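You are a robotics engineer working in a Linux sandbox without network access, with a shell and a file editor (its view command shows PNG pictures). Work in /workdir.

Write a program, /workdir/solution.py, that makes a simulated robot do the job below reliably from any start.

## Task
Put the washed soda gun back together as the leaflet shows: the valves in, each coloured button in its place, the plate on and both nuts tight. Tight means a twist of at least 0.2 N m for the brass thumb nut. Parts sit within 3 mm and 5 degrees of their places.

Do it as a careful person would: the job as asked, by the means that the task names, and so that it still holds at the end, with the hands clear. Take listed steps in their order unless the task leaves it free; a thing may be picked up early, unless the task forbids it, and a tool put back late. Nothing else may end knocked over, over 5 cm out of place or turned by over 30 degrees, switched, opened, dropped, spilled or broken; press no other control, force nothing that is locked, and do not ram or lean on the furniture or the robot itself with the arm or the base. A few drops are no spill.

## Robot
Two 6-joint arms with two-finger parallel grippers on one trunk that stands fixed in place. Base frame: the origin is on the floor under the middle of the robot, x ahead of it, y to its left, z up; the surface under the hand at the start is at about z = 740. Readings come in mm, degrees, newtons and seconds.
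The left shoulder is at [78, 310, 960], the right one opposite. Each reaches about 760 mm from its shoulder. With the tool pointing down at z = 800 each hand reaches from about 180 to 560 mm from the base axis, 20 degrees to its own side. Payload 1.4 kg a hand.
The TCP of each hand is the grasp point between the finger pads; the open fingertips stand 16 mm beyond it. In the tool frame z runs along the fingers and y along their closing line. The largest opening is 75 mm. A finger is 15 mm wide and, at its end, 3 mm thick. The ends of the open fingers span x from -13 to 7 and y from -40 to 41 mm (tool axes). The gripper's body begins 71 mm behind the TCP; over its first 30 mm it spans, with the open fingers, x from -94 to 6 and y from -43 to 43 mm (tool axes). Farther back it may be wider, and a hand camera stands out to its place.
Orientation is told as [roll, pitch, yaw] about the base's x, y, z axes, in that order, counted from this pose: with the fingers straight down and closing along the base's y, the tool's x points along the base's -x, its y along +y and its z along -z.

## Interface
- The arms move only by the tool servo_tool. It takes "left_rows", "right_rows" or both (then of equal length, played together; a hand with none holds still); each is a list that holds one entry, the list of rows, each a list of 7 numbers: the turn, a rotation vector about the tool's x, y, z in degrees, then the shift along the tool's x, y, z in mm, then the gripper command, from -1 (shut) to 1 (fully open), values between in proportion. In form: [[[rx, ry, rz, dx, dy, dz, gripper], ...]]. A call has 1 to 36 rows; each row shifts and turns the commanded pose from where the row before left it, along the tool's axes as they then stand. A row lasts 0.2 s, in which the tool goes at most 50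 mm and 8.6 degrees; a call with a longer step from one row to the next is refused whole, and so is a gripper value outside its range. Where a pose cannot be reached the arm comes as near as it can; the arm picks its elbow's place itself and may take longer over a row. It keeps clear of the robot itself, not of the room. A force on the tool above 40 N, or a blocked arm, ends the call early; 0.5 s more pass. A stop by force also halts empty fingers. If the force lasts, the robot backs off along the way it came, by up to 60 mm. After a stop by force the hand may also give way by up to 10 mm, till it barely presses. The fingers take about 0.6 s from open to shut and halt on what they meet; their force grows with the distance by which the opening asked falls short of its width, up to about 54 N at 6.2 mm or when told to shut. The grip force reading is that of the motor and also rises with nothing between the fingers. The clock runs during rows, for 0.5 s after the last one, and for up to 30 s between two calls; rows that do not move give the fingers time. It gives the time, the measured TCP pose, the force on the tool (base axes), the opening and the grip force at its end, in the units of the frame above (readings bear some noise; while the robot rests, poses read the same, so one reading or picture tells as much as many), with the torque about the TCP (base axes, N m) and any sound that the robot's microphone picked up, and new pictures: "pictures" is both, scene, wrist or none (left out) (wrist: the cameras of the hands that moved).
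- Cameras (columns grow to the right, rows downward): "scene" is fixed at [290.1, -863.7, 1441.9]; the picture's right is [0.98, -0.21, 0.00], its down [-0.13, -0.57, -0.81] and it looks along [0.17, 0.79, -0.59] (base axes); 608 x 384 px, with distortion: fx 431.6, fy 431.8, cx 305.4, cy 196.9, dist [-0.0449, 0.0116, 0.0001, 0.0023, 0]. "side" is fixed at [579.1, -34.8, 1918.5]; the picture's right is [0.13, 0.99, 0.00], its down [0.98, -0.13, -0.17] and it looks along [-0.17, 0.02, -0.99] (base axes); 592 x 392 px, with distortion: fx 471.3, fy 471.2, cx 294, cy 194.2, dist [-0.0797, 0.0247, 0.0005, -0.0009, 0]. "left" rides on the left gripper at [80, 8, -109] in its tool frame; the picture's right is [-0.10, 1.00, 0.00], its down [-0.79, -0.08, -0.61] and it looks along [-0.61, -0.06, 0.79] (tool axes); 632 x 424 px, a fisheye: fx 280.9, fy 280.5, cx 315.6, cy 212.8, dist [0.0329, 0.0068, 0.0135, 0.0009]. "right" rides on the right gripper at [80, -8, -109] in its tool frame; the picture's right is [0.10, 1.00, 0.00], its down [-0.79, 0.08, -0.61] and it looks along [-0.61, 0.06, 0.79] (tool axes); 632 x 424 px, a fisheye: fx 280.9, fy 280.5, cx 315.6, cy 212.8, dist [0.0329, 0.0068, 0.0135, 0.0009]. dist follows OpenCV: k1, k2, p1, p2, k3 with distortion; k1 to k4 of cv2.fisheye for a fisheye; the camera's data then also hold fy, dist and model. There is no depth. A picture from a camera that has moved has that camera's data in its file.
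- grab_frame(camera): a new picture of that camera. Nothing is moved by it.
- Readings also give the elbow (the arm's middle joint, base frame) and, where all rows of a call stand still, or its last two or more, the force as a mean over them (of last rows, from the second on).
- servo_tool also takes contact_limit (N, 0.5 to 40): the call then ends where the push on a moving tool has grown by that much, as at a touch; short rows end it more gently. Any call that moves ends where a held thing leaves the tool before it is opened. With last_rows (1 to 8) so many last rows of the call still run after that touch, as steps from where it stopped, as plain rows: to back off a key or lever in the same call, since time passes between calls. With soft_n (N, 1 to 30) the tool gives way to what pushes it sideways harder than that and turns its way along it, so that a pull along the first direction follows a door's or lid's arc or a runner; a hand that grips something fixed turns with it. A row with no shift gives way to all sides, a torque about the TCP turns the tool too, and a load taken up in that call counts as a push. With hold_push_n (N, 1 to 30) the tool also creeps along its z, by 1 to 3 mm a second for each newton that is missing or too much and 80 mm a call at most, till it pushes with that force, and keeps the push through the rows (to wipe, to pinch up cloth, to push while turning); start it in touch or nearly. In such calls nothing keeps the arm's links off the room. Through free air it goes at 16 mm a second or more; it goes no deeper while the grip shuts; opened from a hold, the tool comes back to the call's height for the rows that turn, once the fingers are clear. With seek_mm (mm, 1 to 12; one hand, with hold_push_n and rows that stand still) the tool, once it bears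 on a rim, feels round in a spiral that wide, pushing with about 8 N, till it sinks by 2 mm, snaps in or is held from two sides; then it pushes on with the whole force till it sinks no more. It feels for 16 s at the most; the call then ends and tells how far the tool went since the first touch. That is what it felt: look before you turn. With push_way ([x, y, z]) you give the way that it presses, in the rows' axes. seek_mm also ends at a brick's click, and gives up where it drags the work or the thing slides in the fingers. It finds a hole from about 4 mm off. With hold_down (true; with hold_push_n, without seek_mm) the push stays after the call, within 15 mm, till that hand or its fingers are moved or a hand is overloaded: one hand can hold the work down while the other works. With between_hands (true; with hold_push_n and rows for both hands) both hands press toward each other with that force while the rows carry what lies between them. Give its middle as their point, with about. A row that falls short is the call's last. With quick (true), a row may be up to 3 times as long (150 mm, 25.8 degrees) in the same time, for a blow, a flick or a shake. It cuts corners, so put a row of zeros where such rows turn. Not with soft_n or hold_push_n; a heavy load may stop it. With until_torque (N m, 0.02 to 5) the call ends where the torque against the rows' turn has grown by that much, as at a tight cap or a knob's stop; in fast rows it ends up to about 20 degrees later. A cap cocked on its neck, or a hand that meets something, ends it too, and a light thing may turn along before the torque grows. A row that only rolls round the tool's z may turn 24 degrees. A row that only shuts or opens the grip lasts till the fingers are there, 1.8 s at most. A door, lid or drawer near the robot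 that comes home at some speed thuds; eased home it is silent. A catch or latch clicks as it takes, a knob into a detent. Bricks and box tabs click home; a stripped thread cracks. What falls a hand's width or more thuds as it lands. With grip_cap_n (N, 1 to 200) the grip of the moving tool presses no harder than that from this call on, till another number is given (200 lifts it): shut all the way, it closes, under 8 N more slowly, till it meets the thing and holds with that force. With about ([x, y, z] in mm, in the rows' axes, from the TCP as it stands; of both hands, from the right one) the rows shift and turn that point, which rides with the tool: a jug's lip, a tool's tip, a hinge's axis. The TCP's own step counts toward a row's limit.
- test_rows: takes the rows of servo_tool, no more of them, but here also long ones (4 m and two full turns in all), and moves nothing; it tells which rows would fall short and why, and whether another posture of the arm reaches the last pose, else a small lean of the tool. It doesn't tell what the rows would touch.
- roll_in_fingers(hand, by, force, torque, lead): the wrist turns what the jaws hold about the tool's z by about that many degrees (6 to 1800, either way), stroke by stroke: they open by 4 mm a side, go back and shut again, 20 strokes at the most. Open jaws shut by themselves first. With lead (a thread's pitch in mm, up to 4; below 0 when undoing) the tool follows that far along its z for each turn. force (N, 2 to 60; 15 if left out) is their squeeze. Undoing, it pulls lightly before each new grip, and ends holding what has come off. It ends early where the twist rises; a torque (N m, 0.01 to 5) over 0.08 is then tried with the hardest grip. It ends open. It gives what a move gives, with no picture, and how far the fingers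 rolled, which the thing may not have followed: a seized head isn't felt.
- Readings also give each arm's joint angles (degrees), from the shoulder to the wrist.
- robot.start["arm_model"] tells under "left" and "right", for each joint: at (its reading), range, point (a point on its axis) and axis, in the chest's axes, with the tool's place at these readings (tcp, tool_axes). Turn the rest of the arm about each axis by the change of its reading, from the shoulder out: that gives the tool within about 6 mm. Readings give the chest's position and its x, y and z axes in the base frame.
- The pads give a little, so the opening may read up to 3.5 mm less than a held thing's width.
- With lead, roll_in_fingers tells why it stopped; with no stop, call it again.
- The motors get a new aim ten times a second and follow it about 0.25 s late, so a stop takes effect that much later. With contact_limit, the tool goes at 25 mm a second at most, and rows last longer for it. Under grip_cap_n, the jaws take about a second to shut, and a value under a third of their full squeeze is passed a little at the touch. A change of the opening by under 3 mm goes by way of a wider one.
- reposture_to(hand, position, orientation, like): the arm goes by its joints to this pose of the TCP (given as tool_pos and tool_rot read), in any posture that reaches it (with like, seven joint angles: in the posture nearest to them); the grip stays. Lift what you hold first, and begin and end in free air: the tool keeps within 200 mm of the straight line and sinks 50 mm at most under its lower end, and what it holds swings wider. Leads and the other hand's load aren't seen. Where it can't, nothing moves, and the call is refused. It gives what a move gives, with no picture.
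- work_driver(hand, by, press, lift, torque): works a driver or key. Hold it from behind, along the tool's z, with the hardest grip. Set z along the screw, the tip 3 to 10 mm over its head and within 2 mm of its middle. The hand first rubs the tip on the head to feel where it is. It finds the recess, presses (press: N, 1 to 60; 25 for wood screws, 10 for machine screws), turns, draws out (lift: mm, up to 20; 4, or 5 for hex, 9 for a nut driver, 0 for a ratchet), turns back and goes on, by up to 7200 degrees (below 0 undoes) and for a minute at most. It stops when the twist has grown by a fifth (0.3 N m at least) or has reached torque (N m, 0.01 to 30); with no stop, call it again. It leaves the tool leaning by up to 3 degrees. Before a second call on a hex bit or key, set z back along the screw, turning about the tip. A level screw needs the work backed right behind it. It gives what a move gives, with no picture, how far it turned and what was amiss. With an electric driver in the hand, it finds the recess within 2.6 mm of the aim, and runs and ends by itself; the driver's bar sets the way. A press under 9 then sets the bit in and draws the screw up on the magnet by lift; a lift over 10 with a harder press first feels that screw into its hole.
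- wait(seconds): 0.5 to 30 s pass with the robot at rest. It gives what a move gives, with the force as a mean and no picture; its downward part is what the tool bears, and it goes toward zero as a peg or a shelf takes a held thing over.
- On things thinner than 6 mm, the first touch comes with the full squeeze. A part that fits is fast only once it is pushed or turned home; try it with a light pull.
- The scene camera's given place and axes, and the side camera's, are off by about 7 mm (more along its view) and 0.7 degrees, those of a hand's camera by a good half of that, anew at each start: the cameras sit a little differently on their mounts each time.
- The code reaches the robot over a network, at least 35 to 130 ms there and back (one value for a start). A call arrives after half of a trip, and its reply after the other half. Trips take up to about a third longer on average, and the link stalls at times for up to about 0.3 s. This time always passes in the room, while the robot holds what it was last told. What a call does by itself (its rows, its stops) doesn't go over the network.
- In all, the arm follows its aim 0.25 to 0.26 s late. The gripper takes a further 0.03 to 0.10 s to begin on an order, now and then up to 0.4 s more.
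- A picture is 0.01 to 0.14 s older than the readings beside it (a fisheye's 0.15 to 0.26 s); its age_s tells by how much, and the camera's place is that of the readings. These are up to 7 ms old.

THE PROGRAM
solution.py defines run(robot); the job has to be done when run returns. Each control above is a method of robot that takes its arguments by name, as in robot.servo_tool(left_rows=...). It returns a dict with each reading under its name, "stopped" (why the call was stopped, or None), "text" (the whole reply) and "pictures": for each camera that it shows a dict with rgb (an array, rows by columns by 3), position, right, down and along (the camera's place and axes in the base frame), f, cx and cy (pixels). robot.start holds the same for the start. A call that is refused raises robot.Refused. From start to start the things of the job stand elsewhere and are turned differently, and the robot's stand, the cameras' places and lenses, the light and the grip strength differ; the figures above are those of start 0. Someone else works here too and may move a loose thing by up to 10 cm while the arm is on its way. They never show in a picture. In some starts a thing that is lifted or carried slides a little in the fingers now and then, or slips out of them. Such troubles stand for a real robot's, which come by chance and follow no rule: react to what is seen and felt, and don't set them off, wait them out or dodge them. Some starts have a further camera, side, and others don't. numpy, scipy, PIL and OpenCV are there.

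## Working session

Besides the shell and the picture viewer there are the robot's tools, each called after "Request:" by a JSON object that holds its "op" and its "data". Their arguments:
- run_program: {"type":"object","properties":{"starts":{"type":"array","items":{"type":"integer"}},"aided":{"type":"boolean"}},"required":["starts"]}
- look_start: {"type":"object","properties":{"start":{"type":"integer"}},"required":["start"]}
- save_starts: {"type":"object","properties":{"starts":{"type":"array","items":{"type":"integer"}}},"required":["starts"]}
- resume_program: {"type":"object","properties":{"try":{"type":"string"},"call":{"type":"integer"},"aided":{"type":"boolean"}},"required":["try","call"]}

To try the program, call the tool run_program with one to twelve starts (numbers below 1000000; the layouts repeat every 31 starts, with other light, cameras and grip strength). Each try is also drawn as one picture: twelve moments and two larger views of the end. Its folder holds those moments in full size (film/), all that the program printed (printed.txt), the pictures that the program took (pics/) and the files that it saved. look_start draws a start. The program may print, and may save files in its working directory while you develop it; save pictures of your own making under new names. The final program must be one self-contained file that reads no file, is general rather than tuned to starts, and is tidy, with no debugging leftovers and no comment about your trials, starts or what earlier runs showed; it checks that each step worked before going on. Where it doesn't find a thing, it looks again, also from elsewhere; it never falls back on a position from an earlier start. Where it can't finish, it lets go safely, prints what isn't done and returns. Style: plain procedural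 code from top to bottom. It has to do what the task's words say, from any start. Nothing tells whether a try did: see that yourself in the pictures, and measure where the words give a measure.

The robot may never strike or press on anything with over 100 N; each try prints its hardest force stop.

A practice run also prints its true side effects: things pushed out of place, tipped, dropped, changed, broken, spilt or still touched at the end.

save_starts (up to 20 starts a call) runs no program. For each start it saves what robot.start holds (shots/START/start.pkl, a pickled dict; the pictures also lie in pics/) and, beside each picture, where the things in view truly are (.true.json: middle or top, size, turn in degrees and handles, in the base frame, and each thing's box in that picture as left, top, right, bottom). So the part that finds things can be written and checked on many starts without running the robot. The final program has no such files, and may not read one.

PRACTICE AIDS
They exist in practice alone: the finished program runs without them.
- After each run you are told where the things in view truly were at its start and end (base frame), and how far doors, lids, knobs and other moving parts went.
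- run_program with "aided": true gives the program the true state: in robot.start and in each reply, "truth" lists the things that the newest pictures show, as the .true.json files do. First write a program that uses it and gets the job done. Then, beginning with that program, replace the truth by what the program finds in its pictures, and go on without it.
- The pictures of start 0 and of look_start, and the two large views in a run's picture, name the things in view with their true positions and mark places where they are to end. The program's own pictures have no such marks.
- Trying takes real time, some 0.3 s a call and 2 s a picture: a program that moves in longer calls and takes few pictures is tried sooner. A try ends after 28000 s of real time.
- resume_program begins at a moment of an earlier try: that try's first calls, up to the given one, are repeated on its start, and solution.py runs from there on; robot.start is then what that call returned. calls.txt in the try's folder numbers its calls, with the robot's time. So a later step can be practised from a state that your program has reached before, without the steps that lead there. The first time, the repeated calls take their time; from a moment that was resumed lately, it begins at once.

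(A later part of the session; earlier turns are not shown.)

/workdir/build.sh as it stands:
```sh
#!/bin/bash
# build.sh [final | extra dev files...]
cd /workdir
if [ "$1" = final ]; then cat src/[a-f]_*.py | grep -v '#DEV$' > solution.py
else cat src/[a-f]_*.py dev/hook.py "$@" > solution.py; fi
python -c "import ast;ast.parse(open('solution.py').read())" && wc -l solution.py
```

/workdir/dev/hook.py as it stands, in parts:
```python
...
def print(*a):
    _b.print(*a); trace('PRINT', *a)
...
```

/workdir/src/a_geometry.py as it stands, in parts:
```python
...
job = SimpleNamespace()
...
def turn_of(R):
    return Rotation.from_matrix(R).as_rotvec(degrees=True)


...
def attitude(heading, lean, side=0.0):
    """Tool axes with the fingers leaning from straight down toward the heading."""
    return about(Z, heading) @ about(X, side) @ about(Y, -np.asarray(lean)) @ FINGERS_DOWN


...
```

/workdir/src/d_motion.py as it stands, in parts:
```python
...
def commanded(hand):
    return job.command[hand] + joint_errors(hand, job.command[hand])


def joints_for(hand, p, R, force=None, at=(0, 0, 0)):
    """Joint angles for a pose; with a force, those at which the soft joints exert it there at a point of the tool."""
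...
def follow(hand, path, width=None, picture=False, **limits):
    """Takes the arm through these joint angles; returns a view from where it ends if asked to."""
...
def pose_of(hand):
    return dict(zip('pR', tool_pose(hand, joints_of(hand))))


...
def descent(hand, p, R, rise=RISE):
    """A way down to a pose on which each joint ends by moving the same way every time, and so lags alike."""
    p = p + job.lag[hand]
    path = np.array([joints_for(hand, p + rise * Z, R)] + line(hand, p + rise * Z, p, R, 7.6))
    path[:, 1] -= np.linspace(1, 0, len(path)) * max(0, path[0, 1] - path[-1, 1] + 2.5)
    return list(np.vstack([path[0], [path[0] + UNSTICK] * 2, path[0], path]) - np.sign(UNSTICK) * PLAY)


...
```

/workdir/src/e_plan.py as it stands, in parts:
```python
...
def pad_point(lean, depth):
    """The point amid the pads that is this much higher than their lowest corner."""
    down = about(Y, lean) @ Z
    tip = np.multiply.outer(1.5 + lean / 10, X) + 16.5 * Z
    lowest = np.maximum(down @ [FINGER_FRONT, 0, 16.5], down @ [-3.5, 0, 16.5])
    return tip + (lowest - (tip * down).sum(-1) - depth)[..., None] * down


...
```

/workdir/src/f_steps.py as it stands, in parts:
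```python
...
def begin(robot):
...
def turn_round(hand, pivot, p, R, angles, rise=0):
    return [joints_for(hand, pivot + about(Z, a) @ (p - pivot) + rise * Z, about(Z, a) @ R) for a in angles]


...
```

```bash
cd /workdir; ls runs/026*; ls runs | tail -20; for s in 0 23 3; do echo == $s; grep -n "PRINT\|STEP\|RELAY\|drag" runs/026_start$s/log.txt | cut -c1-150 | head -60; done
```

```text
runs/026_start0:
calls.txt
film
film.png
log.txt
pics
printed.txt
solution.py
views

runs/026_start10:
calls.txt
film
film.png
log.txt
pics
printed.txt
solution.py
views

runs/026_start12:
calls.txt
film
film.png
log.txt
pics
printed.txt
solution.py
views

runs/026_start19:
calls.txt
film
film.png
log.txt
pics
printed.txt
solution.py
views

runs/026_start23:
calls.txt
film
film.png
log.txt
pics
printed.txt
solution.py
views

runs/026_start24:
calls.txt
film
film.png
log.txt
pics
printed.txt
solution.py
views

runs/026_start25:
calls.txt
film
film.png
log.txt
pics
printed.txt
solution.py
views

runs/026_start3:
calls.txt
film
film.png
log.txt
pics
printed.txt
solution.py
views

runs/026_start30:
calls.txt
film
film.png
log.txt
pics
printed.txt
solution.py
views

runs/026_start6:
calls.txt
film
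film.png
log.txt
pics
printed.txt
solution.py
views

runs/026_start7:
calls.txt
film
film.png
log.txt
pics
printed.txt
solution.py
views

runs/026_start9:
calls.txt
film
film.png
log.txt
pics
printed.txt
solution.py
views
025_start0
025_start1
025_start11
025_start12
025_start15
025_start2
025_start6
025_start9
026_start0
026_start10
026_start12
026_start19
026_start23
026_start24
026_start25
026_start3
026_start30
026_start6
026_start7
026_start9
== 0
128:89/52 drag 5.16 1 [-106.25  -28.47    0.  ] to [421.35  54.22 838.  ] -127.9 blockers 3
129:89/54 RELAY valve [368.87  11.51 763.46] 0.0 right 406.03 20.0
161:144/58 RELAY button [404.47  68.59 758.5 ] 0.0 left 0.57 25.0
194:176/61 RELAY button [305.4  -24.61 758.64] 0.0 right 408.48 10.0
231:224/63 dragged [-116.78  -10.32    0.  ] of [-106.25  -28.47    0.  ]
249:249/68 drag 2.48 1 [-20.   -34.64   0.  ] to [425.92  33.15 838.  ] -112.99 blockers 0
257:264/68 dragged [ -4.75 -36.13   0.  ] of [-20.   -34.64   0.  ]
275:290/74 STEP valve 1
324:322/76 STEP valve 2
378:356/78 STEP valve 3
491:420/81 STEP valve 4
549:456/83 STEP valve 5
605:488/85 STEP valve 6
606:488/87 RELAY valve [571.88 417.1  745.64] 83.49 left 84.85 25.0
644:524/89 RELAY valve [380.51 319.25 755.42] 83.88 left 431.27 -35.0
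670:548/91 PRINT valve 6: a valve is not as it was
731:588/112 STEP valve 6
732:588/112 RELAY valve [380.73 318.71 755.62] 83.91 left 72.08 -35.0
814:666/117 STEP blue button
815:666/118 RELAY button [425.28 316.89 758.09] 179.82 left -1.06 -10.0
861:704/121 RELAY button [ 502.12 -200.57  760.78] 98.14 right -80.89 -40.0
866:715/122 PRINT blue button: a button is not as it was
915:756/136 STEP blue button
916:756/137 RELAY button [ 503.72 -192.59  759.35] 97.11 right -85.29 -40.0
992:825/140 STEP brown button
1046:857/142 STEP yellow button
1114:896/144 STEP green button
1175:932/145 STEP red button
1237:975/148 STEP orange button
1306:1018/150 STEP plate
1735:1282/176 PRINT plate: the plate does not go on
1909:1489/281 STEP plate
1954:1523/283 STEP nut 1
2038:1573/286 STEP tightening nut 1
2238:1857/288 STEP nut 2
2295:1909/290 PRINT nut 2: the fingers did not shut on the thing as they should
2337:1943/299 STEP nut 2
2394:1998/301 PRINT nut 2: the fingers did not shut on the thing as they should
2437:2038/310 STEP nut 2
2466:2072/312 PRINT nut 2: a nut is not as it was
2469:2076/312 PRINT not done: nut 2, tightening nut 2
== 23
110:103/34 drag 2.88 0 [-147.22  -85.      0.  ] to [432.12 -16.32 838.  ] 85.85 blockers 1
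111:103/35 RELAY nut [ 458.   -134.94  760.98] 0.0 right 378.79 15.0
152:178/38 dragged [-152.78  -84.41    0.  ] of [-147.22  -85.      0.  ]
170:204/43 STEP valve 1
459:356/48 PRINT valve 1: the valve does not go on
600:514/122 STEP valve 1
649:557/125 STEP valve 2
700:592/127 STEP valve 3
748:622/129 STEP valve 4
797:650/132 STEP valve 5
847:680/134 STEP valve 6
897:712/136 STEP blue button
948:746/139 STEP brown button
996:774/141 STEP yellow button
1009:784/142 PRINT yellow button: the fingers did not shut on the thing as they should
1049:826/152 STEP yellow button
1050:826/153 RELAY button [324.22 -93.83 759.57] 95.5 left -167.83 -30.0
1192:946/156 STEP green button
1247:981/158 STEP red button
1295:1009/160 STEP orange button
1393:1091/163 STEP plate
1399:1102/164 PRINT plate: the plate is not where it was
1417:1134/171 STEP plate
1422:1139/171 PRINT plate: the plate is not where it was
1440:1171/177 STEP plate
1445:1176/178 PRINT plate: the plate is not where it was
1448:1184/178 PRINT not done: plate, nut 1, tightening nut 1, nut 2, tightening nut 2
== 3
311:225/167 drag 30.29 1 [-207.85 -120.      0.  ] to [425.63 -59.07 838.  ] -139.28 blockers 5
312:225/167 RELAY button [ 438.18 -161.55  758.39] 0.01 left -47.08 35.0
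346:286/171 RELAY button [ 339.29 -157.36  747.92] 179.82 right 61.57 50.0
389:328/173 PRINT valve 1: a button is not as it was
588:593/241 drag 47.42 1 [-120.21 -120.21    0.  ] to [498.16 -47.14 838.  ] -122.12 blockers 3
589:593/242 RELAY nut [ 485.96 -156.71  760.85] 0.01 left 319.32 40.0
609:619/242 PRINT valve 1: the fingers did not shut on the thing as they should
638:646/248 drag 47.27 1 [-120.21 -120.21    0.  ] to [498.82 -44.99 838.  ] -122.19 blockers 3
639:646/249 RELAY button [416.05 -53.24 758.41] 0.0 left 310.75 20.0
652:663/250 PRINT valve 1: the fingers did not shut on the thing as they should
656:671/250 PRINT not done: valve 1, valve 2, valve 3, valve 4, valve 5, valve 6, blue button, brown button, yellow button, green button, red button, 
```

```bash
cd /workdir; cat s2.py s3.py r.py 2>/dev/null; ls dev; cat dev/s2.py dev/s3.py dev/r.py dev/h.py dev/ed.py
```

```text
__pycache__
a1.py
a2.py
a3.py
a4.py
a5.py
a6.py
a7.py
a8.py
a9.py
aid.py
arm.py
cal401.pkl
chk.py
e1.py
e10.py
e2.py
e3.py
e4.py
e5.py
e6.py
e7.py
e8.py
e9.py
ed.py
f1.py
f2.py
f3.py
f4.py
f5.py
f6.py
f7.py
f8.py
f9.py
fing.pkl
h.py
hook.py
kin.py
m1.py
m10.py
m11.py
m12.py
m13.py
m2.py
m3.py
m4.py
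m5.py
m6.py
m7.py
m8.py
m9.py
mv.py
o1.py
o2.py
o3.py
p1.py
p2.py
poses.pkl
q1.py
q2.py
q3.py
q5.py
q6.py
q7.py
r.py
s1.py
s2.py
s3.py
short.py
show.py
t.py
u1.py
vis.py
x1.py
x2.py
x3.py
x_fine.py
from r import *
# s2.py run:n run:n ... whole views with things drawn
ims=[]
for a in sys.argv[1:]:
    run,n=a.split(':'); n=int(n)
    v,st=rview(run,n)
    try: st2=rview(run,n+1)[1]
    except Exception: st2=st
    restore(st); aim(v); T=list(st['loose'])+[st['gun'],st['board']]
    if st['held']: T.append(new_thing(st['held']['kind'],place_on(v,st['grip']['p']),v['R']@st['grip']['R']))
    im=draw(v,T,1,mask=False) if os.environ.get('RAW') is None else v['rgb'][...,::-1].copy()
    cv2.putText(im,a,(2,14),0,.5,(0,0,255)); ims.append(im)
mont(ims,2,'/workdir/v/a.png')
from r import *
# s3.py run:n ... crops round the TCP
ims=[]; sc=int(os.environ.get('SC',3))
for a in sys.argv[1:]:
    run,n=a.split(':'); n=int(n); v,st=rview(run,n)
    try: st2=rview(run,n+1)[1]
    except Exception: st2=st
    restore(st); aim(v); T=[t for t in st2['loose'] if length(t['p']-v['p'])<90]+[st2['gun']]
    if st2['held'] and st['held']: T.append(new_thing(st2['held']['kind'],place_on(v,st2['grip']['p']),v['R']@st2['grip']['R']))
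    im=draw(v,T,sc,mask=False); raw=cv2.resize(v['rgb'][...,::-1],None,fx=sc,fy=sc,interpolation=cv2.INTER_CUBIC)
    x,y=(project(v,place_on(v,[2,0,22]))*sc).astype(int); sl=np.s_[max(0,y-130):y+110,x-110:x+110]
    o=np.vstack([raw[sl],im[sl]]); cv2.putText(o,a[4:],(2,14),0,.5,(0,0,255)); ims.append(o)
mont(ims,6,'/workdir/v/a.png')
from h import *
def rview(run,n):
    v,st=pickle.load(open('/workdir/runs/%s/views/%03d.pkl'%(run,n),'rb')); v['rgb']=cv2.imdecode(v['rgb'],1); v.setdefault('area',open_area(v,7)); return v,st
def restore(st):
    for k,x in st.items(): setattr(job,k,x)
def rviews(run):
    N=len(glob.glob('/workdir/runs/%s/views/*'%run)); return [rview(run,n) for n in range(1,N+1)]
def truth_of(V):
    T={}
    for v in V:
        for t in v.get('truth') or []: T[(t['name'],tuple(t['centre']))]=t
    return [dict(t,kind=kind_of(t)) for t in T.values() if kind_of(t)]
def cropped(v,t,n=34,sc=3,both=True):
    u=project(v,t['p']); im=cv2.copyMakeBorder(v['rgb'][...,::-1],n,n,n,n,0); x,y=np.clip(np.rint(u).astype(int),0,[631,423])
    a=cv2.resize(im[y:y+2*n,x:x+2*n],None,fx=sc,fy=sc,interpolation=cv2.INTER_CUBIC); b=a.copy()
    rows=edges_of(t,v); rows=rows[in_sight(v,open_area(v,2),rows[:,:3],[t]+t['riders'])]
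    for q in (project(v,rows[:,:3])-[x-n,y-n]+.5)*sc-.5:
        i,j=np.rint(q).astype(int)
        if 0<=i<len(a) and 0<=j<len(a): b[j,i]=(0,255,0) if t['kind']!='button' else (255,0,255)
    return np.hstack([a,b]) if both else b
import os, sys, glob, pickle, json, time; sys.path.insert(0,'/workdir/dev'); sys.path.insert(0,'/workdir')
for f in sorted(glob.glob('/workdir/src/[a-f]_*.py')): exec(compile(open(f).read(),f,'exec'))
from mont import mont
import t as tt
np.set_printoptions(precision=2,suppress=True,linewidth=170)
cv2.setNumThreads(1)
def reset(start):
    job.offsets={h:np.zeros(6) for h in HANDS}; job.mount={}
    for h in HANDS:
        pic=start['pictures'][h]; p,R=tool_pose(h,read_joints(start,h))
        job.mount[h]=dict(p=(pic['position']-p)@R,R=R.T@turn(turn_of(np.array([pic['right'],pic['down'],pic['along']]).T)))
def load(s):
    D=tt.data(s); reset(D[0][1]); V=[]
    for h,r,p in D:
        v=new_view(h,r); v['tag']=r.get('tag'); v['width']-=2*(v['width']<1); V.append(v)
    return V
def draw(v,things,scale=2,others=(),mask=True):
    im=cv2.resize(v['rgb'][...,::-1],None,fx=scale,fy=scale,interpolation=cv2.INTER_CUBIC)
    B=[o for t in [*things,*others] for o in [t]+t['riders'] if o['kind'] in SOLIDS]
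    for t in things:
        rows=edges_of(t,v)
        if t['kind']!='fingers': rows=rows[in_sight(v,open_area(v,2),rows[:,:3],B)]
        if not len(rows): continue
        for u in project(v,rows[:,:3]):
            x,y=np.rint((u+.5)*scale-.5).astype(int)
            if 0<=x<im.shape[1] and 0<=y<im.shape[0]: im[y:y+1+(scale<3),x:x+1+(scale<3)]=(0,255,0) if t['kind']!='button' else (255,0,255)
    if mask: cv2.drawContours(im,cv2.findContours(cv2.resize(open_area(v),None,fx=scale,fy=scale,interpolation=0),1,1)[0],-1,(0,0,255),1)
    return im
def fingers_in(v): return new_thing('fingers',v['eye'],v['R'])
def kind_of(t): return 'valve' if 'valve' in t['name'] else 'nut' if 'nut' in t['name'] else 'button' if 'gun button' in t['name'] else 'plate' if 'plate' in t['name'] else 'gun' if 'body' in t['name'] else None
def booted(s):
    D=tt.data(s); (board,plate,gun,shift),job.offsets,job.mount,V=pickle.load(open('/tmp/boot%d.pkl'%s,'rb'))
    for v,(h,r,p) in zip(V,D): v['rgb']=p['rgb']; v['level']=new_view(h,r)['level']
    T=tt.truth(s); tp=[t for t in T if 'plate' in t['name']][0]
    R=about(Z,(bearing(plate['R'][:,0])-tp['yaw']+90)%180-90)
    parts=[dict(t,kind=kind_of(t),p=(np.array(t['centre'])-np.r_[tp['centre'][:2],761.5])@R.T+plate['p']) for t in T if kind_of(t) in RIMS]
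    return V,board,plate,gun,parts
VERB='-v' in sys.argv
def trace(*a):
    if VERB: print('   ',*[round(float(x),2) if isinstance(x,(float,np.floating)) else x for x in a])
def true_near(*a): return None
def sub(f,a,b,n=1):
    f='/workdir/src/'+[x for x in __import__('os').listdir('/workdir/src') if x.startswith(f)][0]
    s=open(f).read(); assert s.count(a)>=1,(f,a); assert n==0 or s.count(a)==n,(f,a,s.count(a)); open(f,'w').write(s.replace(a,b))
def put(f,name,text):
    "replace the top-level function name by text"
    import re
    f='/workdir/src/'+[x for x in __import__('os').listdir('/workdir/src') if x.startswith(f)][0]
    s=open(f).read(); a=s.index('\ndef %s('%name)+1; m=re.search(r'\n\n\n(?=\S)',s[a:]); b=a+m.start() if m else len(s)-1
    open(f,'w').write(s[:a]+text.strip('\n')+s[b:] if text else s[:a]+s[b+3:])
```

```bash
cd /workdir; W=170 ./lg 026_start0 1018 1110 | head -60
```

```text
v214 1018/150 gun [435.76 34.01 836.9] moved [-1.15 -0.36 0.53] tilt 1.34 0.63
v214 1018/150 seated [0.09 -0.02 0.08] 0.67 ('orange', [406.0, 8.0, 847.0], 'tilt', 0, 'yaw', 54.0) ('soda g', [419.0, 4.0, 805.0], 'tilt', 0, 'yaw', -112.0)
v214 1018/150 STEP plate
v214 1018/150 FIT plate [355.82 219.05 760.99] left -88.78 10.0
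v215 1027/151 plate [354.74 217.88 761.9] 0.78 ('button', [353.0, 215.0, 761.0], 'tilt', 0, 'yaw', -90.0)
v215 1030/151 lower miss [0.79 -0.63 1.57] had [3.53 3.66 0.36]
v215 1032/151 lower miss [-0.51 -0.05 1.07] had [3.81 3.44 0.91]
v216 1033/151 plate [353.41 217.73 762.22] 0.71 ('button', [351.0, 216.0, 761.0], 'tilt', 0, 'yaw', -90.0)
v216 1033/151 take miss [-1.66 1.81 2.28]
v216 1035/151 lower miss [-0.33 -0.38 1.19] had [3.63 3.42 1.29]
v217 1036/151 plate [353.17 217.91 762.16] 0.72 ('button', [351.0, 216.0, 761.0], 'tilt', 0, 'yaw', -90.0)
v217 1036/151 take miss [-0.6 2.01 1.92]
v218 1041/151 held [2.77 0.01 9.53] axis [-0.17 0.01 -0.99] moved [-0.43 0.01 -0.24] 0.74 at [351.21 214.32 797.] ('button', [349.0, 212.0, 796.0], 'tilt', 0, 'yaw', -90.
v219 1044/152 held [2.75 0.07 9.68] axis [-0.17 0.01 -0.99] moved [-0.03 0.07 0.14] 0.74 at [377.77 50.44 885.73] ('button', [373.0, 46.0, 884.0], 'tilt', 1, 'yaw', -112.
v219 1044/152 gun [434.13 33.2 838.46] moved [-1.63 -0.81 1.56] tilt 0.72 0.58
v219 1047/152 lower miss [2.04 -0.02 3.31] had [3.51 3.29 1.7]
v220 1048/152 held [2.74 0.01 9.57] axis [-0.17 0.01 -0.99] moved [-0.01 -0.06 -0.1] 0.81 at [430.72 31.85 866.86] ('button', [427.0, 28.0, 865.0], 'tilt', 1, 'yaw', -112
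v220 1048/152 gun under plate [-0.95 -0.42 0.19] 0.39
v220 1048/152 off seat [-5.03 -1.83] over entry 2.71 tilt 0.23 yaw 0.23
v220 1051/152 put 0 arm miss [-0.04 0.28 0.59]
v221 1052/153 held [2.88 0.01 9.39] axis [-0.17 0.01 -0.98] moved [0.14 0. -0.18] 0.87 at [431.99 31.63 854.92] ('button', [429.0, 28.0, 852.0], 'tilt', 1, 'yaw', -112.0)
v221 1052/153 gun under plate [-0.19 -0.02 -0.02] 0.43
v221 1052/153 off seat [-2.78 -0.39] over entry -9.21 tilt 0.62 yaw 0.11
v222 1055/153 held [2.86 0.02 9.65] axis [-0.17 0.01 -0.99] moved [-0.02 0.01 0.25] 0.77 at [432.76 31.65 848.98] ('button', [429.0, 28.0, 847.0], 'tilt', 2, 'yaw', -112.
v222 1055/153 gun under plate [-0.11 -0.5 0.43] 0.59
v222 1055/153 off seat [-1.04 0.2] over entry -15.58 tilt 0.88 yaw 0.51
v222 1055/153 home 3 aside -0.17 high 2.62 along -2.26
v223 1058/153 held [3.09 0.17 9.16] axis [-0.18 0.01 -0.98] moved [0.23 0.15 -0.49] 0.76 at [431.98 32.61 849.04] ('button', [428.0, 29.0, 847.0], 'tilt', 2, 'yaw', -112.
v223 1058/153 gun under plate [-0.19 0.28 0.01] 0.65
v223 1058/153 off seat [-0.58 -0.62] over entry -15.53 tilt 1.14 yaw 0.08
v223 1058/153 home 7 aside 0.67 high 2.36 along -2.55
v224 1062/154 held [2.74 0.06 9.7] axis [-0.17 0.01 -0.99] moved [-0.35 -0.12 0.54] 0.73 at [378.72 49.99 893.6] ('button', [376.0, 47.0, 891.0], 'tilt', 1, 'yaw', -113.0
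v224 1062/154 gun [432.48 32.45 839.01] moved [-0.22 -0.09 -0.06] tilt 0.33 0.67
v224 1065/154 lower miss [0.18 0.53 0.7] had [4.27 3.37 2.86]
v224 1068/154 put 0 arm miss [1.02 -0.71 1.58]
v225 1068/154 held [3.09 0.13 9.19] axis [-0.18 0.01 -0.98] moved [0.34 0.08 -0.51] 0.78 at [431.61 32.05 850.79] ('button', [428.0, 28.0, 848.0], 'tilt', 0, 'yaw', -112.
v225 1068/154 gun under plate [-0.03 -0.13 0.04] 0.67
v225 1068/154 off seat [-1.4 -0.65] over entry -13.76 tilt 0.69 yaw 0.08
v226 1071/155 held [3.08 0.12 9.22] axis [-0.18 0. -0.98] moved [-0. -0.01 0.04] 0.77 at [431.83 32.04 848.96] ('button', [428.0, 28.0, 847.0], 'tilt', 1, 'yaw', -112.0)
v226 1071/155 gun under plate [0.02 -0.16 0.11] 0.68
v226 1071/155 off seat [-0.88 -0.5] over entry -15.7 tilt 0.98 yaw 0.09
v226 1071/155 home 3 aside 0.51 high 2.48 along -2.22
v227 1074/155 held [2.87 0. 9.68] axis [-0.17 0.01 -0.99] moved [-0.21 -0.12 0.46] 0.74 at [431.41 31.82 848.13] ('button', [428.0, 28.0, 846.0], 'tilt', 1, 'yaw', -112.0
v227 1074/155 gun under plate [-0.06 0.02 -0.04] 0.67
v227 1074/155 off seat [-1.05 -0.81] over entry -16.49 tilt 0.73 yaw 0.19
v227 1074/155 home 7 aside 0.74 high 2.22 along -1.4
v228 1078/156 held [2.74 0.04 9.71] axis [-0.17 0.01 -0.99] moved [-0.13 0.04 0.03] 0.72 at [377.62 49.52 894.17] ('button', [375.0, 46.0, 892.0], 'tilt', 1, 'yaw', -113.
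v228 1078/156 gun [432.3 32.09 838.6] moved [-0.1 -0.1 -0.52] tilt 0.59 0.67
v228 1081/156 lower miss [0.42 0.18 2.01] had [4.47 3.14 3.11]
v228 1084/156 put 0 arm miss [-0.27 -0.12 -0.5]
v229 1085/156 held [2.91 0.04 9.35] axis [-0.17 0.01 -0.98] moved [0.17 -0. -0.37] 0.87 at [431.42 31.78 855.03] ('button', [428.0, 28.0, 853.0], 'tilt', 1, 'yaw', -112.0
v229 1085/156 gun under plate [-0.02 -0.02 0.08] 0.54
v229 1085/156 off seat [-2.31 -0.82] over entry -9.15 tilt 0.49 yaw -0.09
v230 1088/156 held [2.92 0.1 9.5] axis [-0.17 0.01 -0.98] moved [0.01 0.06 0.15] 0.78 at [432.57 31.44 848.49] ('button', [429.0, 28.0, 846.0], 'tilt', 0, 'yaw', -112.0)
v230 1088/157 gun under plate [0.14 -0.06 0.3] 0.69
v230 1088/157 off seat [-1.02 0.32] over entry -15.98 tilt 0.42 yaw 0.09
v230 1088/157 home 3 aside -0.35 high 2.37 along -1.93
v231 1091/157 held [2.91 0.11 9.52] axis [-0.17 0.01 -0.98] moved [-0.01 0.01 0.02] 0.77 at [432.5 31.27 848.48] ('button', [429.0, 28.0, 846.0], 'tilt', 0, 'yaw', -112.0
v231 1091/157 gun under plate [-0.03 -0.1 0.14] 0.68
v231 1091/157 off seat [-1.04 0.3] over entry -16.13 tilt 0.69 yaw 0.2
```

```bash
cd /workdir; W=200 ./lg 026_start0 1857 1910 XXX| head -70
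```

```text
v 1857/288 . 811 l 7 [442.7 78.6 909.9] off [-11.3 -8.4 -12.3] F [-0.3, 1.2, -1.3] Mz -0.01 w 37.8 
v325 1857/288 tight ('brass ', [451.0, 82.0, 857.0], 'tilt', 0, 'yaw', -127.0)
v325 1857/288 STEP nut 2
v325 1857/288 FIT nut_2 [447.62 227.06 760.98] left 406.38 15.0
v325 1862/289 . 812 l 23 [439.5 214.4 817.] off [-7.1 -11.7 -0.6] F [0.0, 0.3, 1.1] Mz 0.02 w 37.8 
v326 1862/289 sight nut [446.77 225.25 760.91] moved [-0.85 -1.81 -0.08] tilt 0.03 0.77 reverse 0.4 ('brass ', [443.0, 219.0, 761.0], 'tilt', 0, 'yaw', -23.0)
v326 1865/289 . 813 l 9 [442.3 219.1 776.1] off [-5.8 -9.5 1.] F [0.6, -0.7, 0.7] Mz -0.02 w 37.8 
v326 1865/289 lower miss [3.48 5.11 1.46] had [6. 6. 3.11]
v326 1867/289 . 814 l 9 [442.6 219.8 777.6] off [-5.6 -8.9 2.] F [-0.6, 0.0, 0.8] Mz 0.0 w 37.8 
v326 1867/289 lower miss [3.2 4.5 -0.03] had [6. 6. 3.62]
v326 1870/289 . 815 l 9 [441.9 221. 777.6] off [-6.3 -7.6 2.] F [-0.7, 1.1, 0.8] Mz 0.02 w 37.8 
v326 1870/289 lower miss [3.92 3.21 -0.04] had [6. 6. 3.61]
v326 1872/289 . 816 l 9 [442.4 218.7 777.6] off [-5.8 -10. 2.] F [-0.8, 0.1, 0.7] Mz 0.01 w 37.8 
v326 1872/289 lower miss [3.4 5.6 -0.04] had [6. 6. 3.6]
v326 1873/289 . 817 l 2 [431.5 209.7 769.7] off [-10.9 -8.9 -7.9] F [2.5, -0.8, -1.0] Mz 0.0 w 37.8 
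v327 1873/289 sight nut [448.27 222.65 760.89] moved [1.5 -2.59 -0.02] tilt 0.04 0.73 reverse 0.28 ('brass ', [444.0, 217.0, 761.0], 'tilt', 0, 'yaw', -28.0)
v327 1873/289 take miss [15.82 11.93 7.8]
v327 1876/289 . 818 l 9 [442.9 217.3 777.1] off [-6.8 -8.8 1.6] F [0.0, -0.5, 0.0] Mz 0.01 w 37.8 
v327 1876/289 lower miss [4.47 4.41 0.44] had [6. 6. 3.58]
v327 1878/289 . 819 l 9 [442.7 217.8 777.3] off [-7. -8.3 1.6] F [0.9, -0.1, 0.4] Mz -0.03 w 37.8 
v327 1878/289 lower miss [4.67 3.91 0.25] had [6. 6. 3.74]
v327 1880/289 . 820 l 9 [442.6 216.6 777.9] off [-7.1 -9.5 2.1] F [0.1, 0.9, 1.2] Mz 0.03 w 37.8 
v327 1880/289 lower miss [4.76 5.11 -0.35] had [6. 6. 3.82]
v327 1883/289 . 821 l 9 [441.6 217.4 777.6] off [-8.1 -8.6 2.] F [0.0, 0.3, 1.4] Mz -0.04 w 37.8 
v327 1883/289 lower miss [5.77 4.23 -0.06] had [6. 6. 3.7]
v327 1884/289 . 822 l 2 [429.2 209.2 770.] off [-12.3 -8.2 -7.6] F [0.2, 0.3, -0.7] Mz 0.01 w 37.8 
v328 1884/289 sight nut [447.14 221.84 760.8] moved [-1.13 -0.82 -0.09] tilt 0.05 0.72 reverse 0.24 ('brass ', [444.0, 217.0, 761.0], 'tilt', 0, 'yaw', -29.0)
v328 1884/289 take miss [16.97 11.66 7.41]
v328 1886/289 . 823 l 9 [440.8 216.6 776.9] off [-7.8 -8.6 1.4] F [-0.6, 1.7, 1.2] Mz -0.04 w 37.8 
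v328 1886/289 lower miss [5.41 4.23 0.55] had [6. 6. 3.68]
v328 1889/289 . 824 l 9 [439.7 216.1 778.1] off [-8.9 -9.1 2.4] F [2.1, 0.0, 1.5] Mz -0.01 w 37.8 
v328 1889/289 lower miss [6.51 4.74 -0.65] had [6. 6. 3.87]
v328 1891/289 . 825 l 9 [439.8 215.5 778.6] off [-8.8 -9.7 3.1] F [0.7, -0.2, 0.6] Mz -0.01 w 37.8 
v328 1891/289 lower miss [6.41 5.34 -1.15] had [6. 6. 3.65]
v328 1894/289 . 826 l 9 [438.9 215.5 777.2] off [-9.6 -9.8 2.1] F [1.1, -0.8, 1.2] Mz -0.03 w 37.8 
v328 1894/289 lower miss [7.29 5.36 0.24] had [6. 6. 3.25]
v328 1895/289 . 827 l 2 [425.8 206.5 770.2] off [-13.1 -9. -7.] F [1.7, -0.8, -1.6] Mz 0.0 w 37.8 
v329 1895/290 sight nut [447.64 221.49 760.8] moved [0.51 -0.35 0.] tilt 0.06 0.74 reverse 0.23 ('brass ', [444.0, 216.0, 761.0], 'tilt', 0, 'yaw', -32.0)
v329 1895/290 take miss [20.93 13.97 7.2]
v329 1897/290 . 828 l 9 [440.2 216.6 777.] off [-8.9 -8.3 1.8] F [-0.2, -0.4, 1.6] Mz 0.01 w 37.8 
v329 1897/290 lower miss [6.51 3.89 0.46] had [6. 6. 3.33]
v329 1900/290 . 829 l 9 [438.8 216.3 778.2] off [-10.3 -8.6 2.9] F [-1.3, 0.7, 1.5] Mz -0.01 w 37.8 
v329 1900/290 lower miss [7.92 4.21 -0.75] had [6. 6. 3.49]
v329 1902/290 . 830 l 9 [437.9 215.9 778.] off [-11.2 -9. 2.9] F [-0.5, 0.2, 2.7] Mz 0.0 w 37.8 
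v329 1902/290 lower miss [8.81 4.63 -0.56] had [6. 6. 3.23]
v329 1904/290 . 831 l 9 [437.9 215.7 777.4] off [-11.2 -9.2 2.5] F [0.4, -1.2, -0.1] Mz 0.0 w 37.8 
v329 1904/290 lower miss [8.8 4.83 0.04] had [6. 6. 3.03]
v329 1905/290 . 832 l 2 [422.5 206.5 771.1] off [-15.4 -9.2 -6.3] F [4.2, -1.3, -1.3] Mz 0.05 w 37.8 
v330 1905/290 sight nut [448.9 221.89 760.78] moved [1.26 0.4 -0.02] tilt 0.07 0.61 reverse 0.23 ('brass ', [444.0, 215.0, 761.0], 'tilt', 0, 'yaw', -38.0)
v330 1905/290 take miss [25.48 14.43 6.37]
v330 1906/290 . 833 l 2 [430.8 200. 771.7] off [-14.9 -9.6 -6.1] F [2.8, -1.0, -1.0] Mz -0.04 w 37.8 
v330 1907/290 . 834 l 1 [430.4 200.2 771.5] off [-14.9 -9.7 -6.3] F [1.2, -0.3, -0.6] Mz 0.01 w 37.8 
v330 1908/290 . 835 l 1 [430.1 200.3 771.7] off [-14.3 -10.2 -6.] F [2.4, -0.2, -0.9] Mz -0.03 w 37.8 
v330 1909/290 . 836 l 2 [431.5 199.2 772.4] off [-12.9 -11.3 -5.3] F [0.5, -0.9, -0.3] Mz -0.01 w 0.0 
v330 1909/290 PRINT nut 2: the fingers did not shut on the thing as they should
v330 1910/290 . 837 l 2 [430.3 199.4 772.4] off [-14.1 -11.1 -5.3] F [0.8, -1.0, 0.1] Mz -0.02 w 11.9 
```

```bash
cd /workdir; cat > dev/d1.py <<'E'
import re,sys,numpy as np
np.set_printoptions(precision=1,suppress=True,linewidth=200)
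for run in sys.argv[1:]:
    rows=[]
    for l in open('/workdir/runs/%s/log.txt'%run):
        m=re.match(r'(\d+)/\d+\s+\. (\d+) (\w) (\d+) \[(.*?)\] off \[(.*?)\] F \[(.*?)\]',l)
        if m and int(m[4])>=9: rows.append((int(m[1]),m[3],np.array(m[6].split(),float),np.array(m[5].split(),float)))
    for h in 'lr':
        R=[r for r in rows if r[1]==h]; out=[]
        for t in range(0,2400,200):
            o=[r[2] for r in R if t<=r[0]<t+200]
            if len(o)>3: out.append('%d:%s'%(t,np.median(o,0)))
        print(run,h,' '.join(out))
E
python dev/d1.py 026_start0 026_start10 026_start12 026_start25 026_start23; W=200 ./lg 026_start0 1573 1640 XXX| head -40
```

```text
026_start0 l 0:[0.6 0.3 3.2] 200:[0.6 0.7 5.8] 400:[0.3 0.3 6.1] 600:[-1.4 -0.5  5.9] 800:[-0.7 -3.6  5. ] 1000:[-1.4 -2.5  3.2] 1200:[-1.2 -2.6  2. ] 1400:[-1.7 -3.3  1.9] 1600:[-8.3 -8.3 -7.3] 1800:[-11.5  -9.    2.4] 2000:[-16.8  -9.    3.4]
026_start0 r 0:[0.2 0.9 1.5] 200:[0.1 0.  1.6] 600:[-0.6 -1.2  0.9] 800:[-0.8  0.5  3.2] 1000:[-1.4  0.5  1.8] 1200:[-2.4 -2.2 -0.7] 2000:[-1.2 -2.8 -3.1]
026_start10 l 0:[ 2.2 -0.2  5.5] 200:[1.9 1.1 5.8] 400:[2.4 0.8 8.2] 600:[0.2 1.4 2.7] 800:[-2.7 -2.  -9. ] 1000:[ 0.3 -0.8 -0.6] 1200:[-2.  -5.2 -3.1] 1400:[-1.4 -7.8 -3. ]
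026_start10 r 0:[0.2 0.6 5.1] 200:[0.1 0.3 2.4] 400:[-0.4  3.   5.6] 600:[-0.9  3.1  6.7] 1000:[-0.6  2.4  3.4]
026_start12 l 0:[1.6 1.  2. ] 200:[1.1 0.1 4.6] 400:[ 0.3 -0.3  5.1] 600:[-1.7 -2.3 16.6] 800:[-3.6  0.3 -2.7] 1200:[-4.6  0.7 -3.2] 1400:[-7.   1.1 -4.5] 1600:[-8.8  0.5 -4.9]
026_start12 r 0:[1.3 1.6 4.6] 200:[2.2 0.8 3.6] 400:[ 0.1 -1.5  1.1] 600:[-0.4 -0.6  4.1] 800:[-0.4 -0.9  4.3] 1000:[-2.8 -6.2 -6.5] 1200:[-2.2 -4.8  1.6]
026_start25 l 0:[0.5 0.8 1. ] 200:[1.4 0.1 5.1] 400:[1.4 1.3 8.4] 600:[1.5 0.1 6.6] 800:[-1.   0.1  1. ] 1000:[-1.2 -0.5 -3. ]
026_start25 r 0:[ 1.6 -0.5  0.8] 200:[0.5 0.1 1.9] 600:[0.9 1.4 5.8] 800:[1.3 0.  2.3] 1000:[0.2 1.2 2.5] 1200:[ 0.7 -1.3  3.1]
026_start23 l 0:[1.  0.7 1.2] 200:[ 0.1 -0.4 -1.1] 400:[0.9 0.9 4.3] 600:[1.  1.4 6.2] 800:[ 3.   0.3 10.7] 1000:[3.7 1.2 8.2]
026_start23 r 0:[ 0.5 -0.7  0. ] 200:[0.4 1.5 5.1] 400:[ 1.1 -1.1  3.4] 600:[0.4 0.9 4.8] 800:[-0.5 -0.5  4. ] 1000:[-0.2 -1.9  1.1]
v 1573/286 . 654 l 6 [451.7 82.1 909.8] off [-3.7 0.2 -11.5] F [0.5, 0.4, -1.3] Mz -0.03 w 34.8 
v323 1573/286 gun [432.61 31.96 839.32] moved [-0.33 0.4 0.64] tilt 0.66 0.66
v323 1573/286 seated [-0.01 0.05 -0.02] 0.74 ('brass ', [451.0, 82.0, 863.0], 'tilt', 0, 'yaw', -103.0) ('soda g', [419.0, 4.0, 805.0], 'tilt', 0, 'yaw', -112.0)
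v323 1573/286 STEP tightening nut 1
v323 1573/286 strokes left 5 [60. -110.]
v323 1577/287 . 655 l 16 [450.1 81.2 915.4] off [-4.5 -4.7 0.6] F [-3.9, 1.2, -1.2] Mz -0.01 w 37.8 
v324 1577/287 gun [433.39 33.5 839.98] moved [0.79 1.54 0.66] tilt 1.3 0.68
v324 1579/287 . 656 l 8 [455.8 89.2 878.6] off [-0.9 -0.4 4.6] F [-0.6, 1.1, 0.9] Mz -0.02 w 37.8 
v324 1579/287 lower miss [-0.64 -0.88 -0.57] had [3.81 2.81 2.32]
v324 1580/287 . 657 l 2 [455.5 88.7 878.4] off [-1.2 -0.9 4.4] F [0.6, 0.8, 2.0] Mz 0.02 w 24.8 
v324 1582/287 . 658 l 6 [455.9 87.6 878.] off [0.5 -0.5 0.] F [-3.6, 1.2, -1.6] Mz 0.07 w 24.8 
v324 1584/287 . 659 l 6 [455.9 85.7 878.2] off [0.5 -1.9 0.2] F [-2.3, 2.8, -2.2] Mz 0.04 w 24.8 
v324 1586/287 . 660 l 6 [455.4 84.1 878.6] off [0.2 -3.2 0.6] F [4.5, -2.8, 2.5] Mz 0.06 w 24.8 
v324 1587/287 . 661 l 6 [453.4 83.7 878.2] off [-1.5 -3.6 0.2] F [2.1, -1.5, 1.9] Mz 0.03 w 24.8 
v324 1588/287 . 662 l 2 [453.1 83.7 878.3] off [-1.6 -3.7 0.3] F [2.2, -2.7, 2.8] Mz 0.05 w 24.8 
v324 1588/287 stroke 170.0 turned 170.0 twist 0.05
v324 1589/287 . 663 l 1 [452.3 83.6 878.5] off [-0.8 -0.1 0.2] F [4.8, -2.0, 1.7] Mz 0.01 w 24.8 
v324 1591/287 . 664 l 2 [452.7 84.6 878.5] off [-0.4 0.9 0.2] F [-0.1, 0.3, 0.7] Mz 0.0 w 37.9 
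v324 1596/287 . 665 l 23 [450.6 83.6 891.6] off [-4.7 -4.7 -6.4] F [0.9, -0.5, -0.7] Mz -0.03 w 37.9 
v324 1598/287 . 666 l 8 [455.1 88. 878.7] off [-1.4 -1.3 5.3] F [0.2, 0.5, 1.4] Mz -0.04 w 37.9 
v324 1598/287 lower miss [0.05 0.33 -1.15] had [3.59 2.5 2.13]
v324 1599/287 . 667 l 2 [454.8 88. 877.2] off [-1.7 -1.3 3.8] F [-0.6, 0.3, 1.4] Mz -0.03 w 24.5 
v324 1601/287 . 668 l 6 [455.2 86.8 877.3] off [-0.2 -1.2 -0.2] F [-0.5, 1.1, -1.0] Mz 0.05 w 24.4 
v324 1603/287 . 669 l 6 [455.3 85.7 877.5] off [-0.2 -2. -0.] F [-3.5, 3.0, -0.2] Mz 0.07 w 24.4 
v324 1605/287 . 670 l 6 [454.8 84.9 877.3] off [-0.4 -2.5 -0.3] F [-0.5, 1.2, 1.3] Mz 0.06 w 24.4 
v324 1606/287 . 671 l 6 [453.5 84.4 877.7] off [-1.3 -2.9 0.2] F [6.3, -3.0, 2.6] Mz 0.02 w 24.2 
v324 1608/287 . 672 l 2 [453.3 84.5 877.6] off [-1.4 -2.9 0.] F [3.3, -0.7, 2.7] Mz 0.06 w 24.2 
v324 1608/287 stroke 170.0 turned 340.0 twist 0.06
v324 1608/287 . 673 l 1 [452.6 84.5 877.6] off [-0.7 0. 0.] F [3.2, 0.9, 2.3] Mz -0.06 w 24.2 
v324 1610/287 . 674 l 2 [453.3 84.9 877.9] off [-0. 0.4 0.3] F [0.1, 0.4, -0.9] Mz -0.04 w 38.1 
v324 1615/287 . 675 l 23 [449.1 83.2 890.5] off [-6.2 -5.1 -7.] F [-1.6, 1.0, -1.1] Mz -0.03 w 38.1 
v324 1617/287 . 676 l 8 [455.5 87.6 876.4] off [-1. -1.8 3.9] F [0.4, 0.2, 0.6] Mz -0.01 w 38.1 
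v324 1617/287 lower miss [-0.35 0.72 0.68] had [3.61 2.62 1.72]
v324 1618/287 . 677 l 2 [454.9 87.6 876.] off [-1.6 -1.8 3.5] F [0.0, 1.4, 2.3] Mz 0.01 w 24.3 
v324 1620/287 . 678 l 6 [455.2 86.9 875.9] off [-0.3 -1.1 -1.1] F [-3.1, 1.5, -2.5] Mz 0.04 w 24.4 
v324 1622/287 . 679 l 6 [454.9 85.7 876.1] off [-0.5 -2. -1.] F [-3.1, 1.7, -1.5] Mz 0.05 w 24.3 
v324 1624/287 . 680 l 6 [454.6 84.7 876.4] off [-0.6 -2.7 -0.7] F [3.5, -2.1, 0.6] Mz 0.07 w 24.3 
v324 1626/287 . 681 l 6 [453.7 84.4 876.3] off [-1.2 -2.9 -0.7] F [1.8, 0.0, 2.4] Mz 0.05 w 24.3 
v324 1627/287 . 682 l 2 [453.4 84.4 876.4] off [-1.3 -3. -0.7] F [1.6, -0.8, 2.0] Mz 0.02 w 24.3 
v324 1627/287 stroke 170.0 turned 510.0 twist 0.02
```

```bash
cd /workdir; head -c 1500 runs/026_start0/calls.txt; echo; sed -n '700,702p' runs/026_start0/calls.txt | cut -c1-900; ls runs/026_start0/pics | head; ls runs/026_start0/pics | wc -l; du -sh runs; df -h . | tail -1
```

```text
1 0.8 s reposture_to
2 1.6 s reposture_to
3 3.8 s servo_tool
4 5.3 s servo_tool
5 7.0 s servo_tool
6 9.2 s servo_tool
7 10.8 s servo_tool
8 13.2 s servo_tool
9 15.5 s servo_tool
10 17.1 s servo_tool
11 19.5 s servo_tool
12 21.1 s servo_tool
13 23.6 s servo_tool
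14 35.4 s servo_tool
15 38.2 s servo_tool
16 41.1 s servo_tool
17 44.1 s servo_tool
18 47.8 s servo_tool
19 52.4 s servo_tool
20 55.0 s servo_tool
21 58.8 s servo_tool
22 63.7 s servo_tool
23 68.4 s servo_tool
24 70.5 s servo_tool
25 75.4 s servo_tool
26 78.5 s servo_tool
27 81.5 s servo_tool
28 85.9 s servo_tool
29 88.9 s servo_tool
30 122.1 s servo_tool
31 124.7 s servo_tool
32 125.6 s servo_tool
33 128.2 s servo_tool
34 129.2 s servo_tool
35 130.1 s servo_tool
36 131.3 s servo_tool
37 133.1 s servo_tool
38 136.8 s servo_tool
39 139.2 s servo_tool
40 141.6 s servo_tool
41 142.6 s servo_tool
42 144.4 s servo_tool
43 148.9 s servo_tool
44 152.9 s servo_tool
45 155.4 s servo_tool
46 156.4 s servo_tool
47 158.9 s servo_tool
48 159.8 s servo_tool
49 160.8 s servo_tool
50 161.9 s servo_tool
51 163.7 s servo_tool
52 168.6 s servo_tool
53 171.0 s servo_tool
54 173.3 s servo_tool
55 174.3 s servo_tool
56 176.1 s servo_tool
57 180.7 s servo_tool
58 184.7 s servo_tool
59 187.2 s servo_tool
60 188.2 s servo_tool
61 189.1 s servo_tool
62 190.2 s servo_tool
63 192.0 s servo_tool
64 195.1 s servo_tool
65 197.5 s servo_tool
66 200.0 s servo_tool
67 200.9 s servo_tool
68 202.7 s servo_tool
69 205.5 s servo_tool
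70 209.7 s servo_tool

700 1658.3 s servo_tool
701 1660.0 s servo_tool
702 1661.8 s servo_tool
000_left.json
000_left.png
000_right.json
000_right.png
000_scene.json
000_scene.png
000_side.json
000_side.png
004_left.json
004_left.png
708
4.5G	runs
/dev/vda        252G  6.0G   76G   8% /
```

```bash
cd /workdir; cat > dev/x4.py <<'E'
def run(robot):
    begin(robot)
    def pos(h='left'):
        r=robot.servo_tool(**{h+'_rows':[[[0,0,0,0,0,0,1]]]},pictures='none'); return np.array(r[h+'_tool_pos']),np.array(r[h+'_tool_rot'])
    def rows(R,h='left'):
        r=robot.servo_tool(**{h+'_rows':[R]},pictures='none'); return r
    print('start',*pos())
    for k in range(4): rows([[0,0,0.149,0,0,0,1]]*36)
    print('rz .149 x144 = 21.5',*pos())
    rows([[0,0,-0.149*144/3,0,0,0,1]]*3)
    print('back',*pos())
    for k in range(4): rows([[0,0,0,0,0.149,0,1]]*36)
    print('dy .149 x144 = 21.5',*pos())
    rows([[0,0,0,0,-0.149*144/3,0,1]]*3)
    print('back',*pos())
    job.reply=rows([[0,0,0,0,0,0,1]])
    hand='left'; pivot=np.array([455.,85,960]); R=attitude(60,5); p=pivot-R@pad_point(np.array(5.),9)
    follow(hand,[joints_for(hand,p+20*Z,R)])
    def measure(tag):
        follow(hand,descent(hand,p,R,20)); print(tag,job.reply['clock'],pose_of(hand)['p']-p,turn_of(pose_of(hand)['R']@R.T))
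    measure('0'); measure('0')
    for k in range(8):
        for a in range(0,160,40): follow(hand,turn_round(hand,pivot,p,R,-np.linspace(a,a+40,7)[1:]))
        follow(hand,turn_round(hand,pivot,p,R,np.arange(-160,0,15),20)); measure('loop')
    for k in range(3):
        for i in range(15): follow(hand,[commanded(hand)])
        measure('idle')
    for k in range(4):
        for i in range(5): follow(hand,descent(hand,p,R,30))
        measure('descents')
E
./build.sh dev/x4.py
```

```text
1899 solution.py
```

Request:
{"op": "run_program", "data": {"starts": [0], "aided": true}}

```text
start 0: the program crashed; ended at 73 s after 19 calls; force stops 0; side effects: none; picture: runs/027_start0/film.png
truly, at the start (base frame, mm): soda gun body middle [488.0, 63.0, 805.0], turned -90.0 degrees; gun valve middle [257.0, 177.0, 753.0], turned 56.0 degrees; blue gun button middle [401.0, 66.0, 758.0], turned 94.0 degrees; gun valve middle [578.0, 234.0, 753.0], turned -150.0 degrees; brown gun button middle [314.0, -205.0, 758.0], turned 45.0 degrees; gun valve middle [555.0, 91.0, 763.0], turned -11.0 degrees; yellow gun button middle [557.0, -229.0, 758.0], turned 128.0 degrees; gun valve middle [573.0, 410.0, 745.0], turned -5.0 degrees; green gun button middle [300.0, -24.0, 758.0], turned 55.0 degrees; gun valve middle [363.0, 10.0, 763.0], turned 171.0 degrees; red gun button middle [284.0, -67.0, 758.0], turned 156.0 degrees; gun valve middle [559.0, 185.0, 763.0], turned 4.0 degrees; orange gun button middle [492.0, -308.0, 748.0], turned 2.0 degrees; button plate middle [353.0, 216.0, 761.0], turned -90.0 degrees; brass thumb nut middle [444.0, 219.0, 761.0], turned -23.0 degrees; brass thumb nut middle [373.0, -156.0, 761.0], turned -133.0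 degrees
truly, at the end (base frame, mm): soda gun body middle [488.0, 63.0, 805.0], turned -90.0 degrees; gun valve middle [257.0, 177.0, 753.0], turned 56.0 degrees; blue gun button middle [401.0, 66.0, 758.0], turned 94.0 degrees; gun valve middle [578.0, 234.0, 753.0], turned -150.0 degrees; brown gun button middle [314.0, -205.0, 758.0], turned 45.0 degrees; gun valve middle [555.0, 91.0, 763.0], turned -11.0 degrees; yellow gun button middle [557.0, -229.0, 758.0], turned 128.0 degrees; gun valve middle [573.0, 410.0, 745.0], turned -5.0 degrees; green gun button middle [300.0, -24.0, 758.0], turned 55.0 degrees; gun valve middle [363.0, 10.0, 763.0], turned 171.0 degrees; red gun button middle [284.0, -67.0, 758.0], turned 156.0 degrees; gun valve middle [559.0, 185.0, 763.0], turned 4.0 degrees; orange gun button middle [492.0, -308.0, 748.0], turned 2.0 degrees; button plate middle [353.0, 216.0, 761.0], turned -90.0 degrees; brass thumb nut middle [444.0, 219.0, 761.0], turned -23.0 degrees; brass thumb nut middle [373.0, -156.0, 761.0], turned -133.0 degrees
start [ 275.6  443.9 1007.8] [0.7 0.  0.2]
rz .149 x144 = 21.5 [ 276.7  445.3 1006.7] [  0.5   0.3 -21.1]
back [ 275.2  442.5 1007.6] [ 0.6  0.1 -0.6]
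dy .149 x144 = 21.5 [ 275.3  456.  1008.3] [0.7 0.  0.1]
back [ 275.5  437.9 1007. ] [ 0.5  0.4 -0.1]
Traceback (most recent call last):
  File "solution.py", line 1887, in run
    follow(hand,[joints_for(hand,p+20*Z,R)])
    ~~~~~~^^^^^^^^^^^^^^^^^^^^^^^^^^^^^^^^^^
  File "solution.py", line 838, in follow
    raise Trouble(stopped)
<run_path>.Trouble: left hand out of reach, approached as far as the arm can
```

```bash
cd /workdir; cat > dev/x4.py <<'E'
def run(robot):
    begin(robot)
    def rows(R,h='left'):
        r=robot.servo_tool(**{h+'_rows':[R]},pictures='none'); return np.array(r[h+'_tool_pos']),np.array(r[h+'_tool_rot'])
    def canon():
        return rows([[0,0,-5,0,-10,0,1],[0,0,0,0,0,0,1],[0,0,0,0,10,0,1],[0,0,5,0,0,0,1],[0,0,0,0,0,0,1]][::1])
    def canon():
        return rows([[0,0,0,0,-10,0,1],[0,0,-5,0,0,0,1],[0,0,0,0,0,0,1],[0,0,5,0,0,0,1],[0,0,0,0,10,0,1],[0,0,0,0,0,0,1]])
    print('start',*canon(),*canon())
    for k in range(10): rows([[0,0,0.0149,0,0,0,1]]*36)
    print('rz .0149 x360 = 5.36',*canon())
    for k in range(10): rows([[0,0,-0.0049,0,0,0,1]]*36)
    print('rz -.0049 x360 = -1.76',*canon())
    for k in range(10): rows([[0,0,0,0,-0.149,0,1]]*36)
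    print('dy -.149 x360 = -53.6',*canon())
    for k in range(10): rows([[0,0,0,0,-0.049,0,1]]*36)
    print('dy -.049 x360 = -17.6',*canon())
    for k in range(10): rows([[0,0,0,0,0.051,0,1]]*36)
    print('dy .051 x360 = 18.4',*canon())
E
./build.sh dev/x4.py
```

```text
1888 solution.py
```

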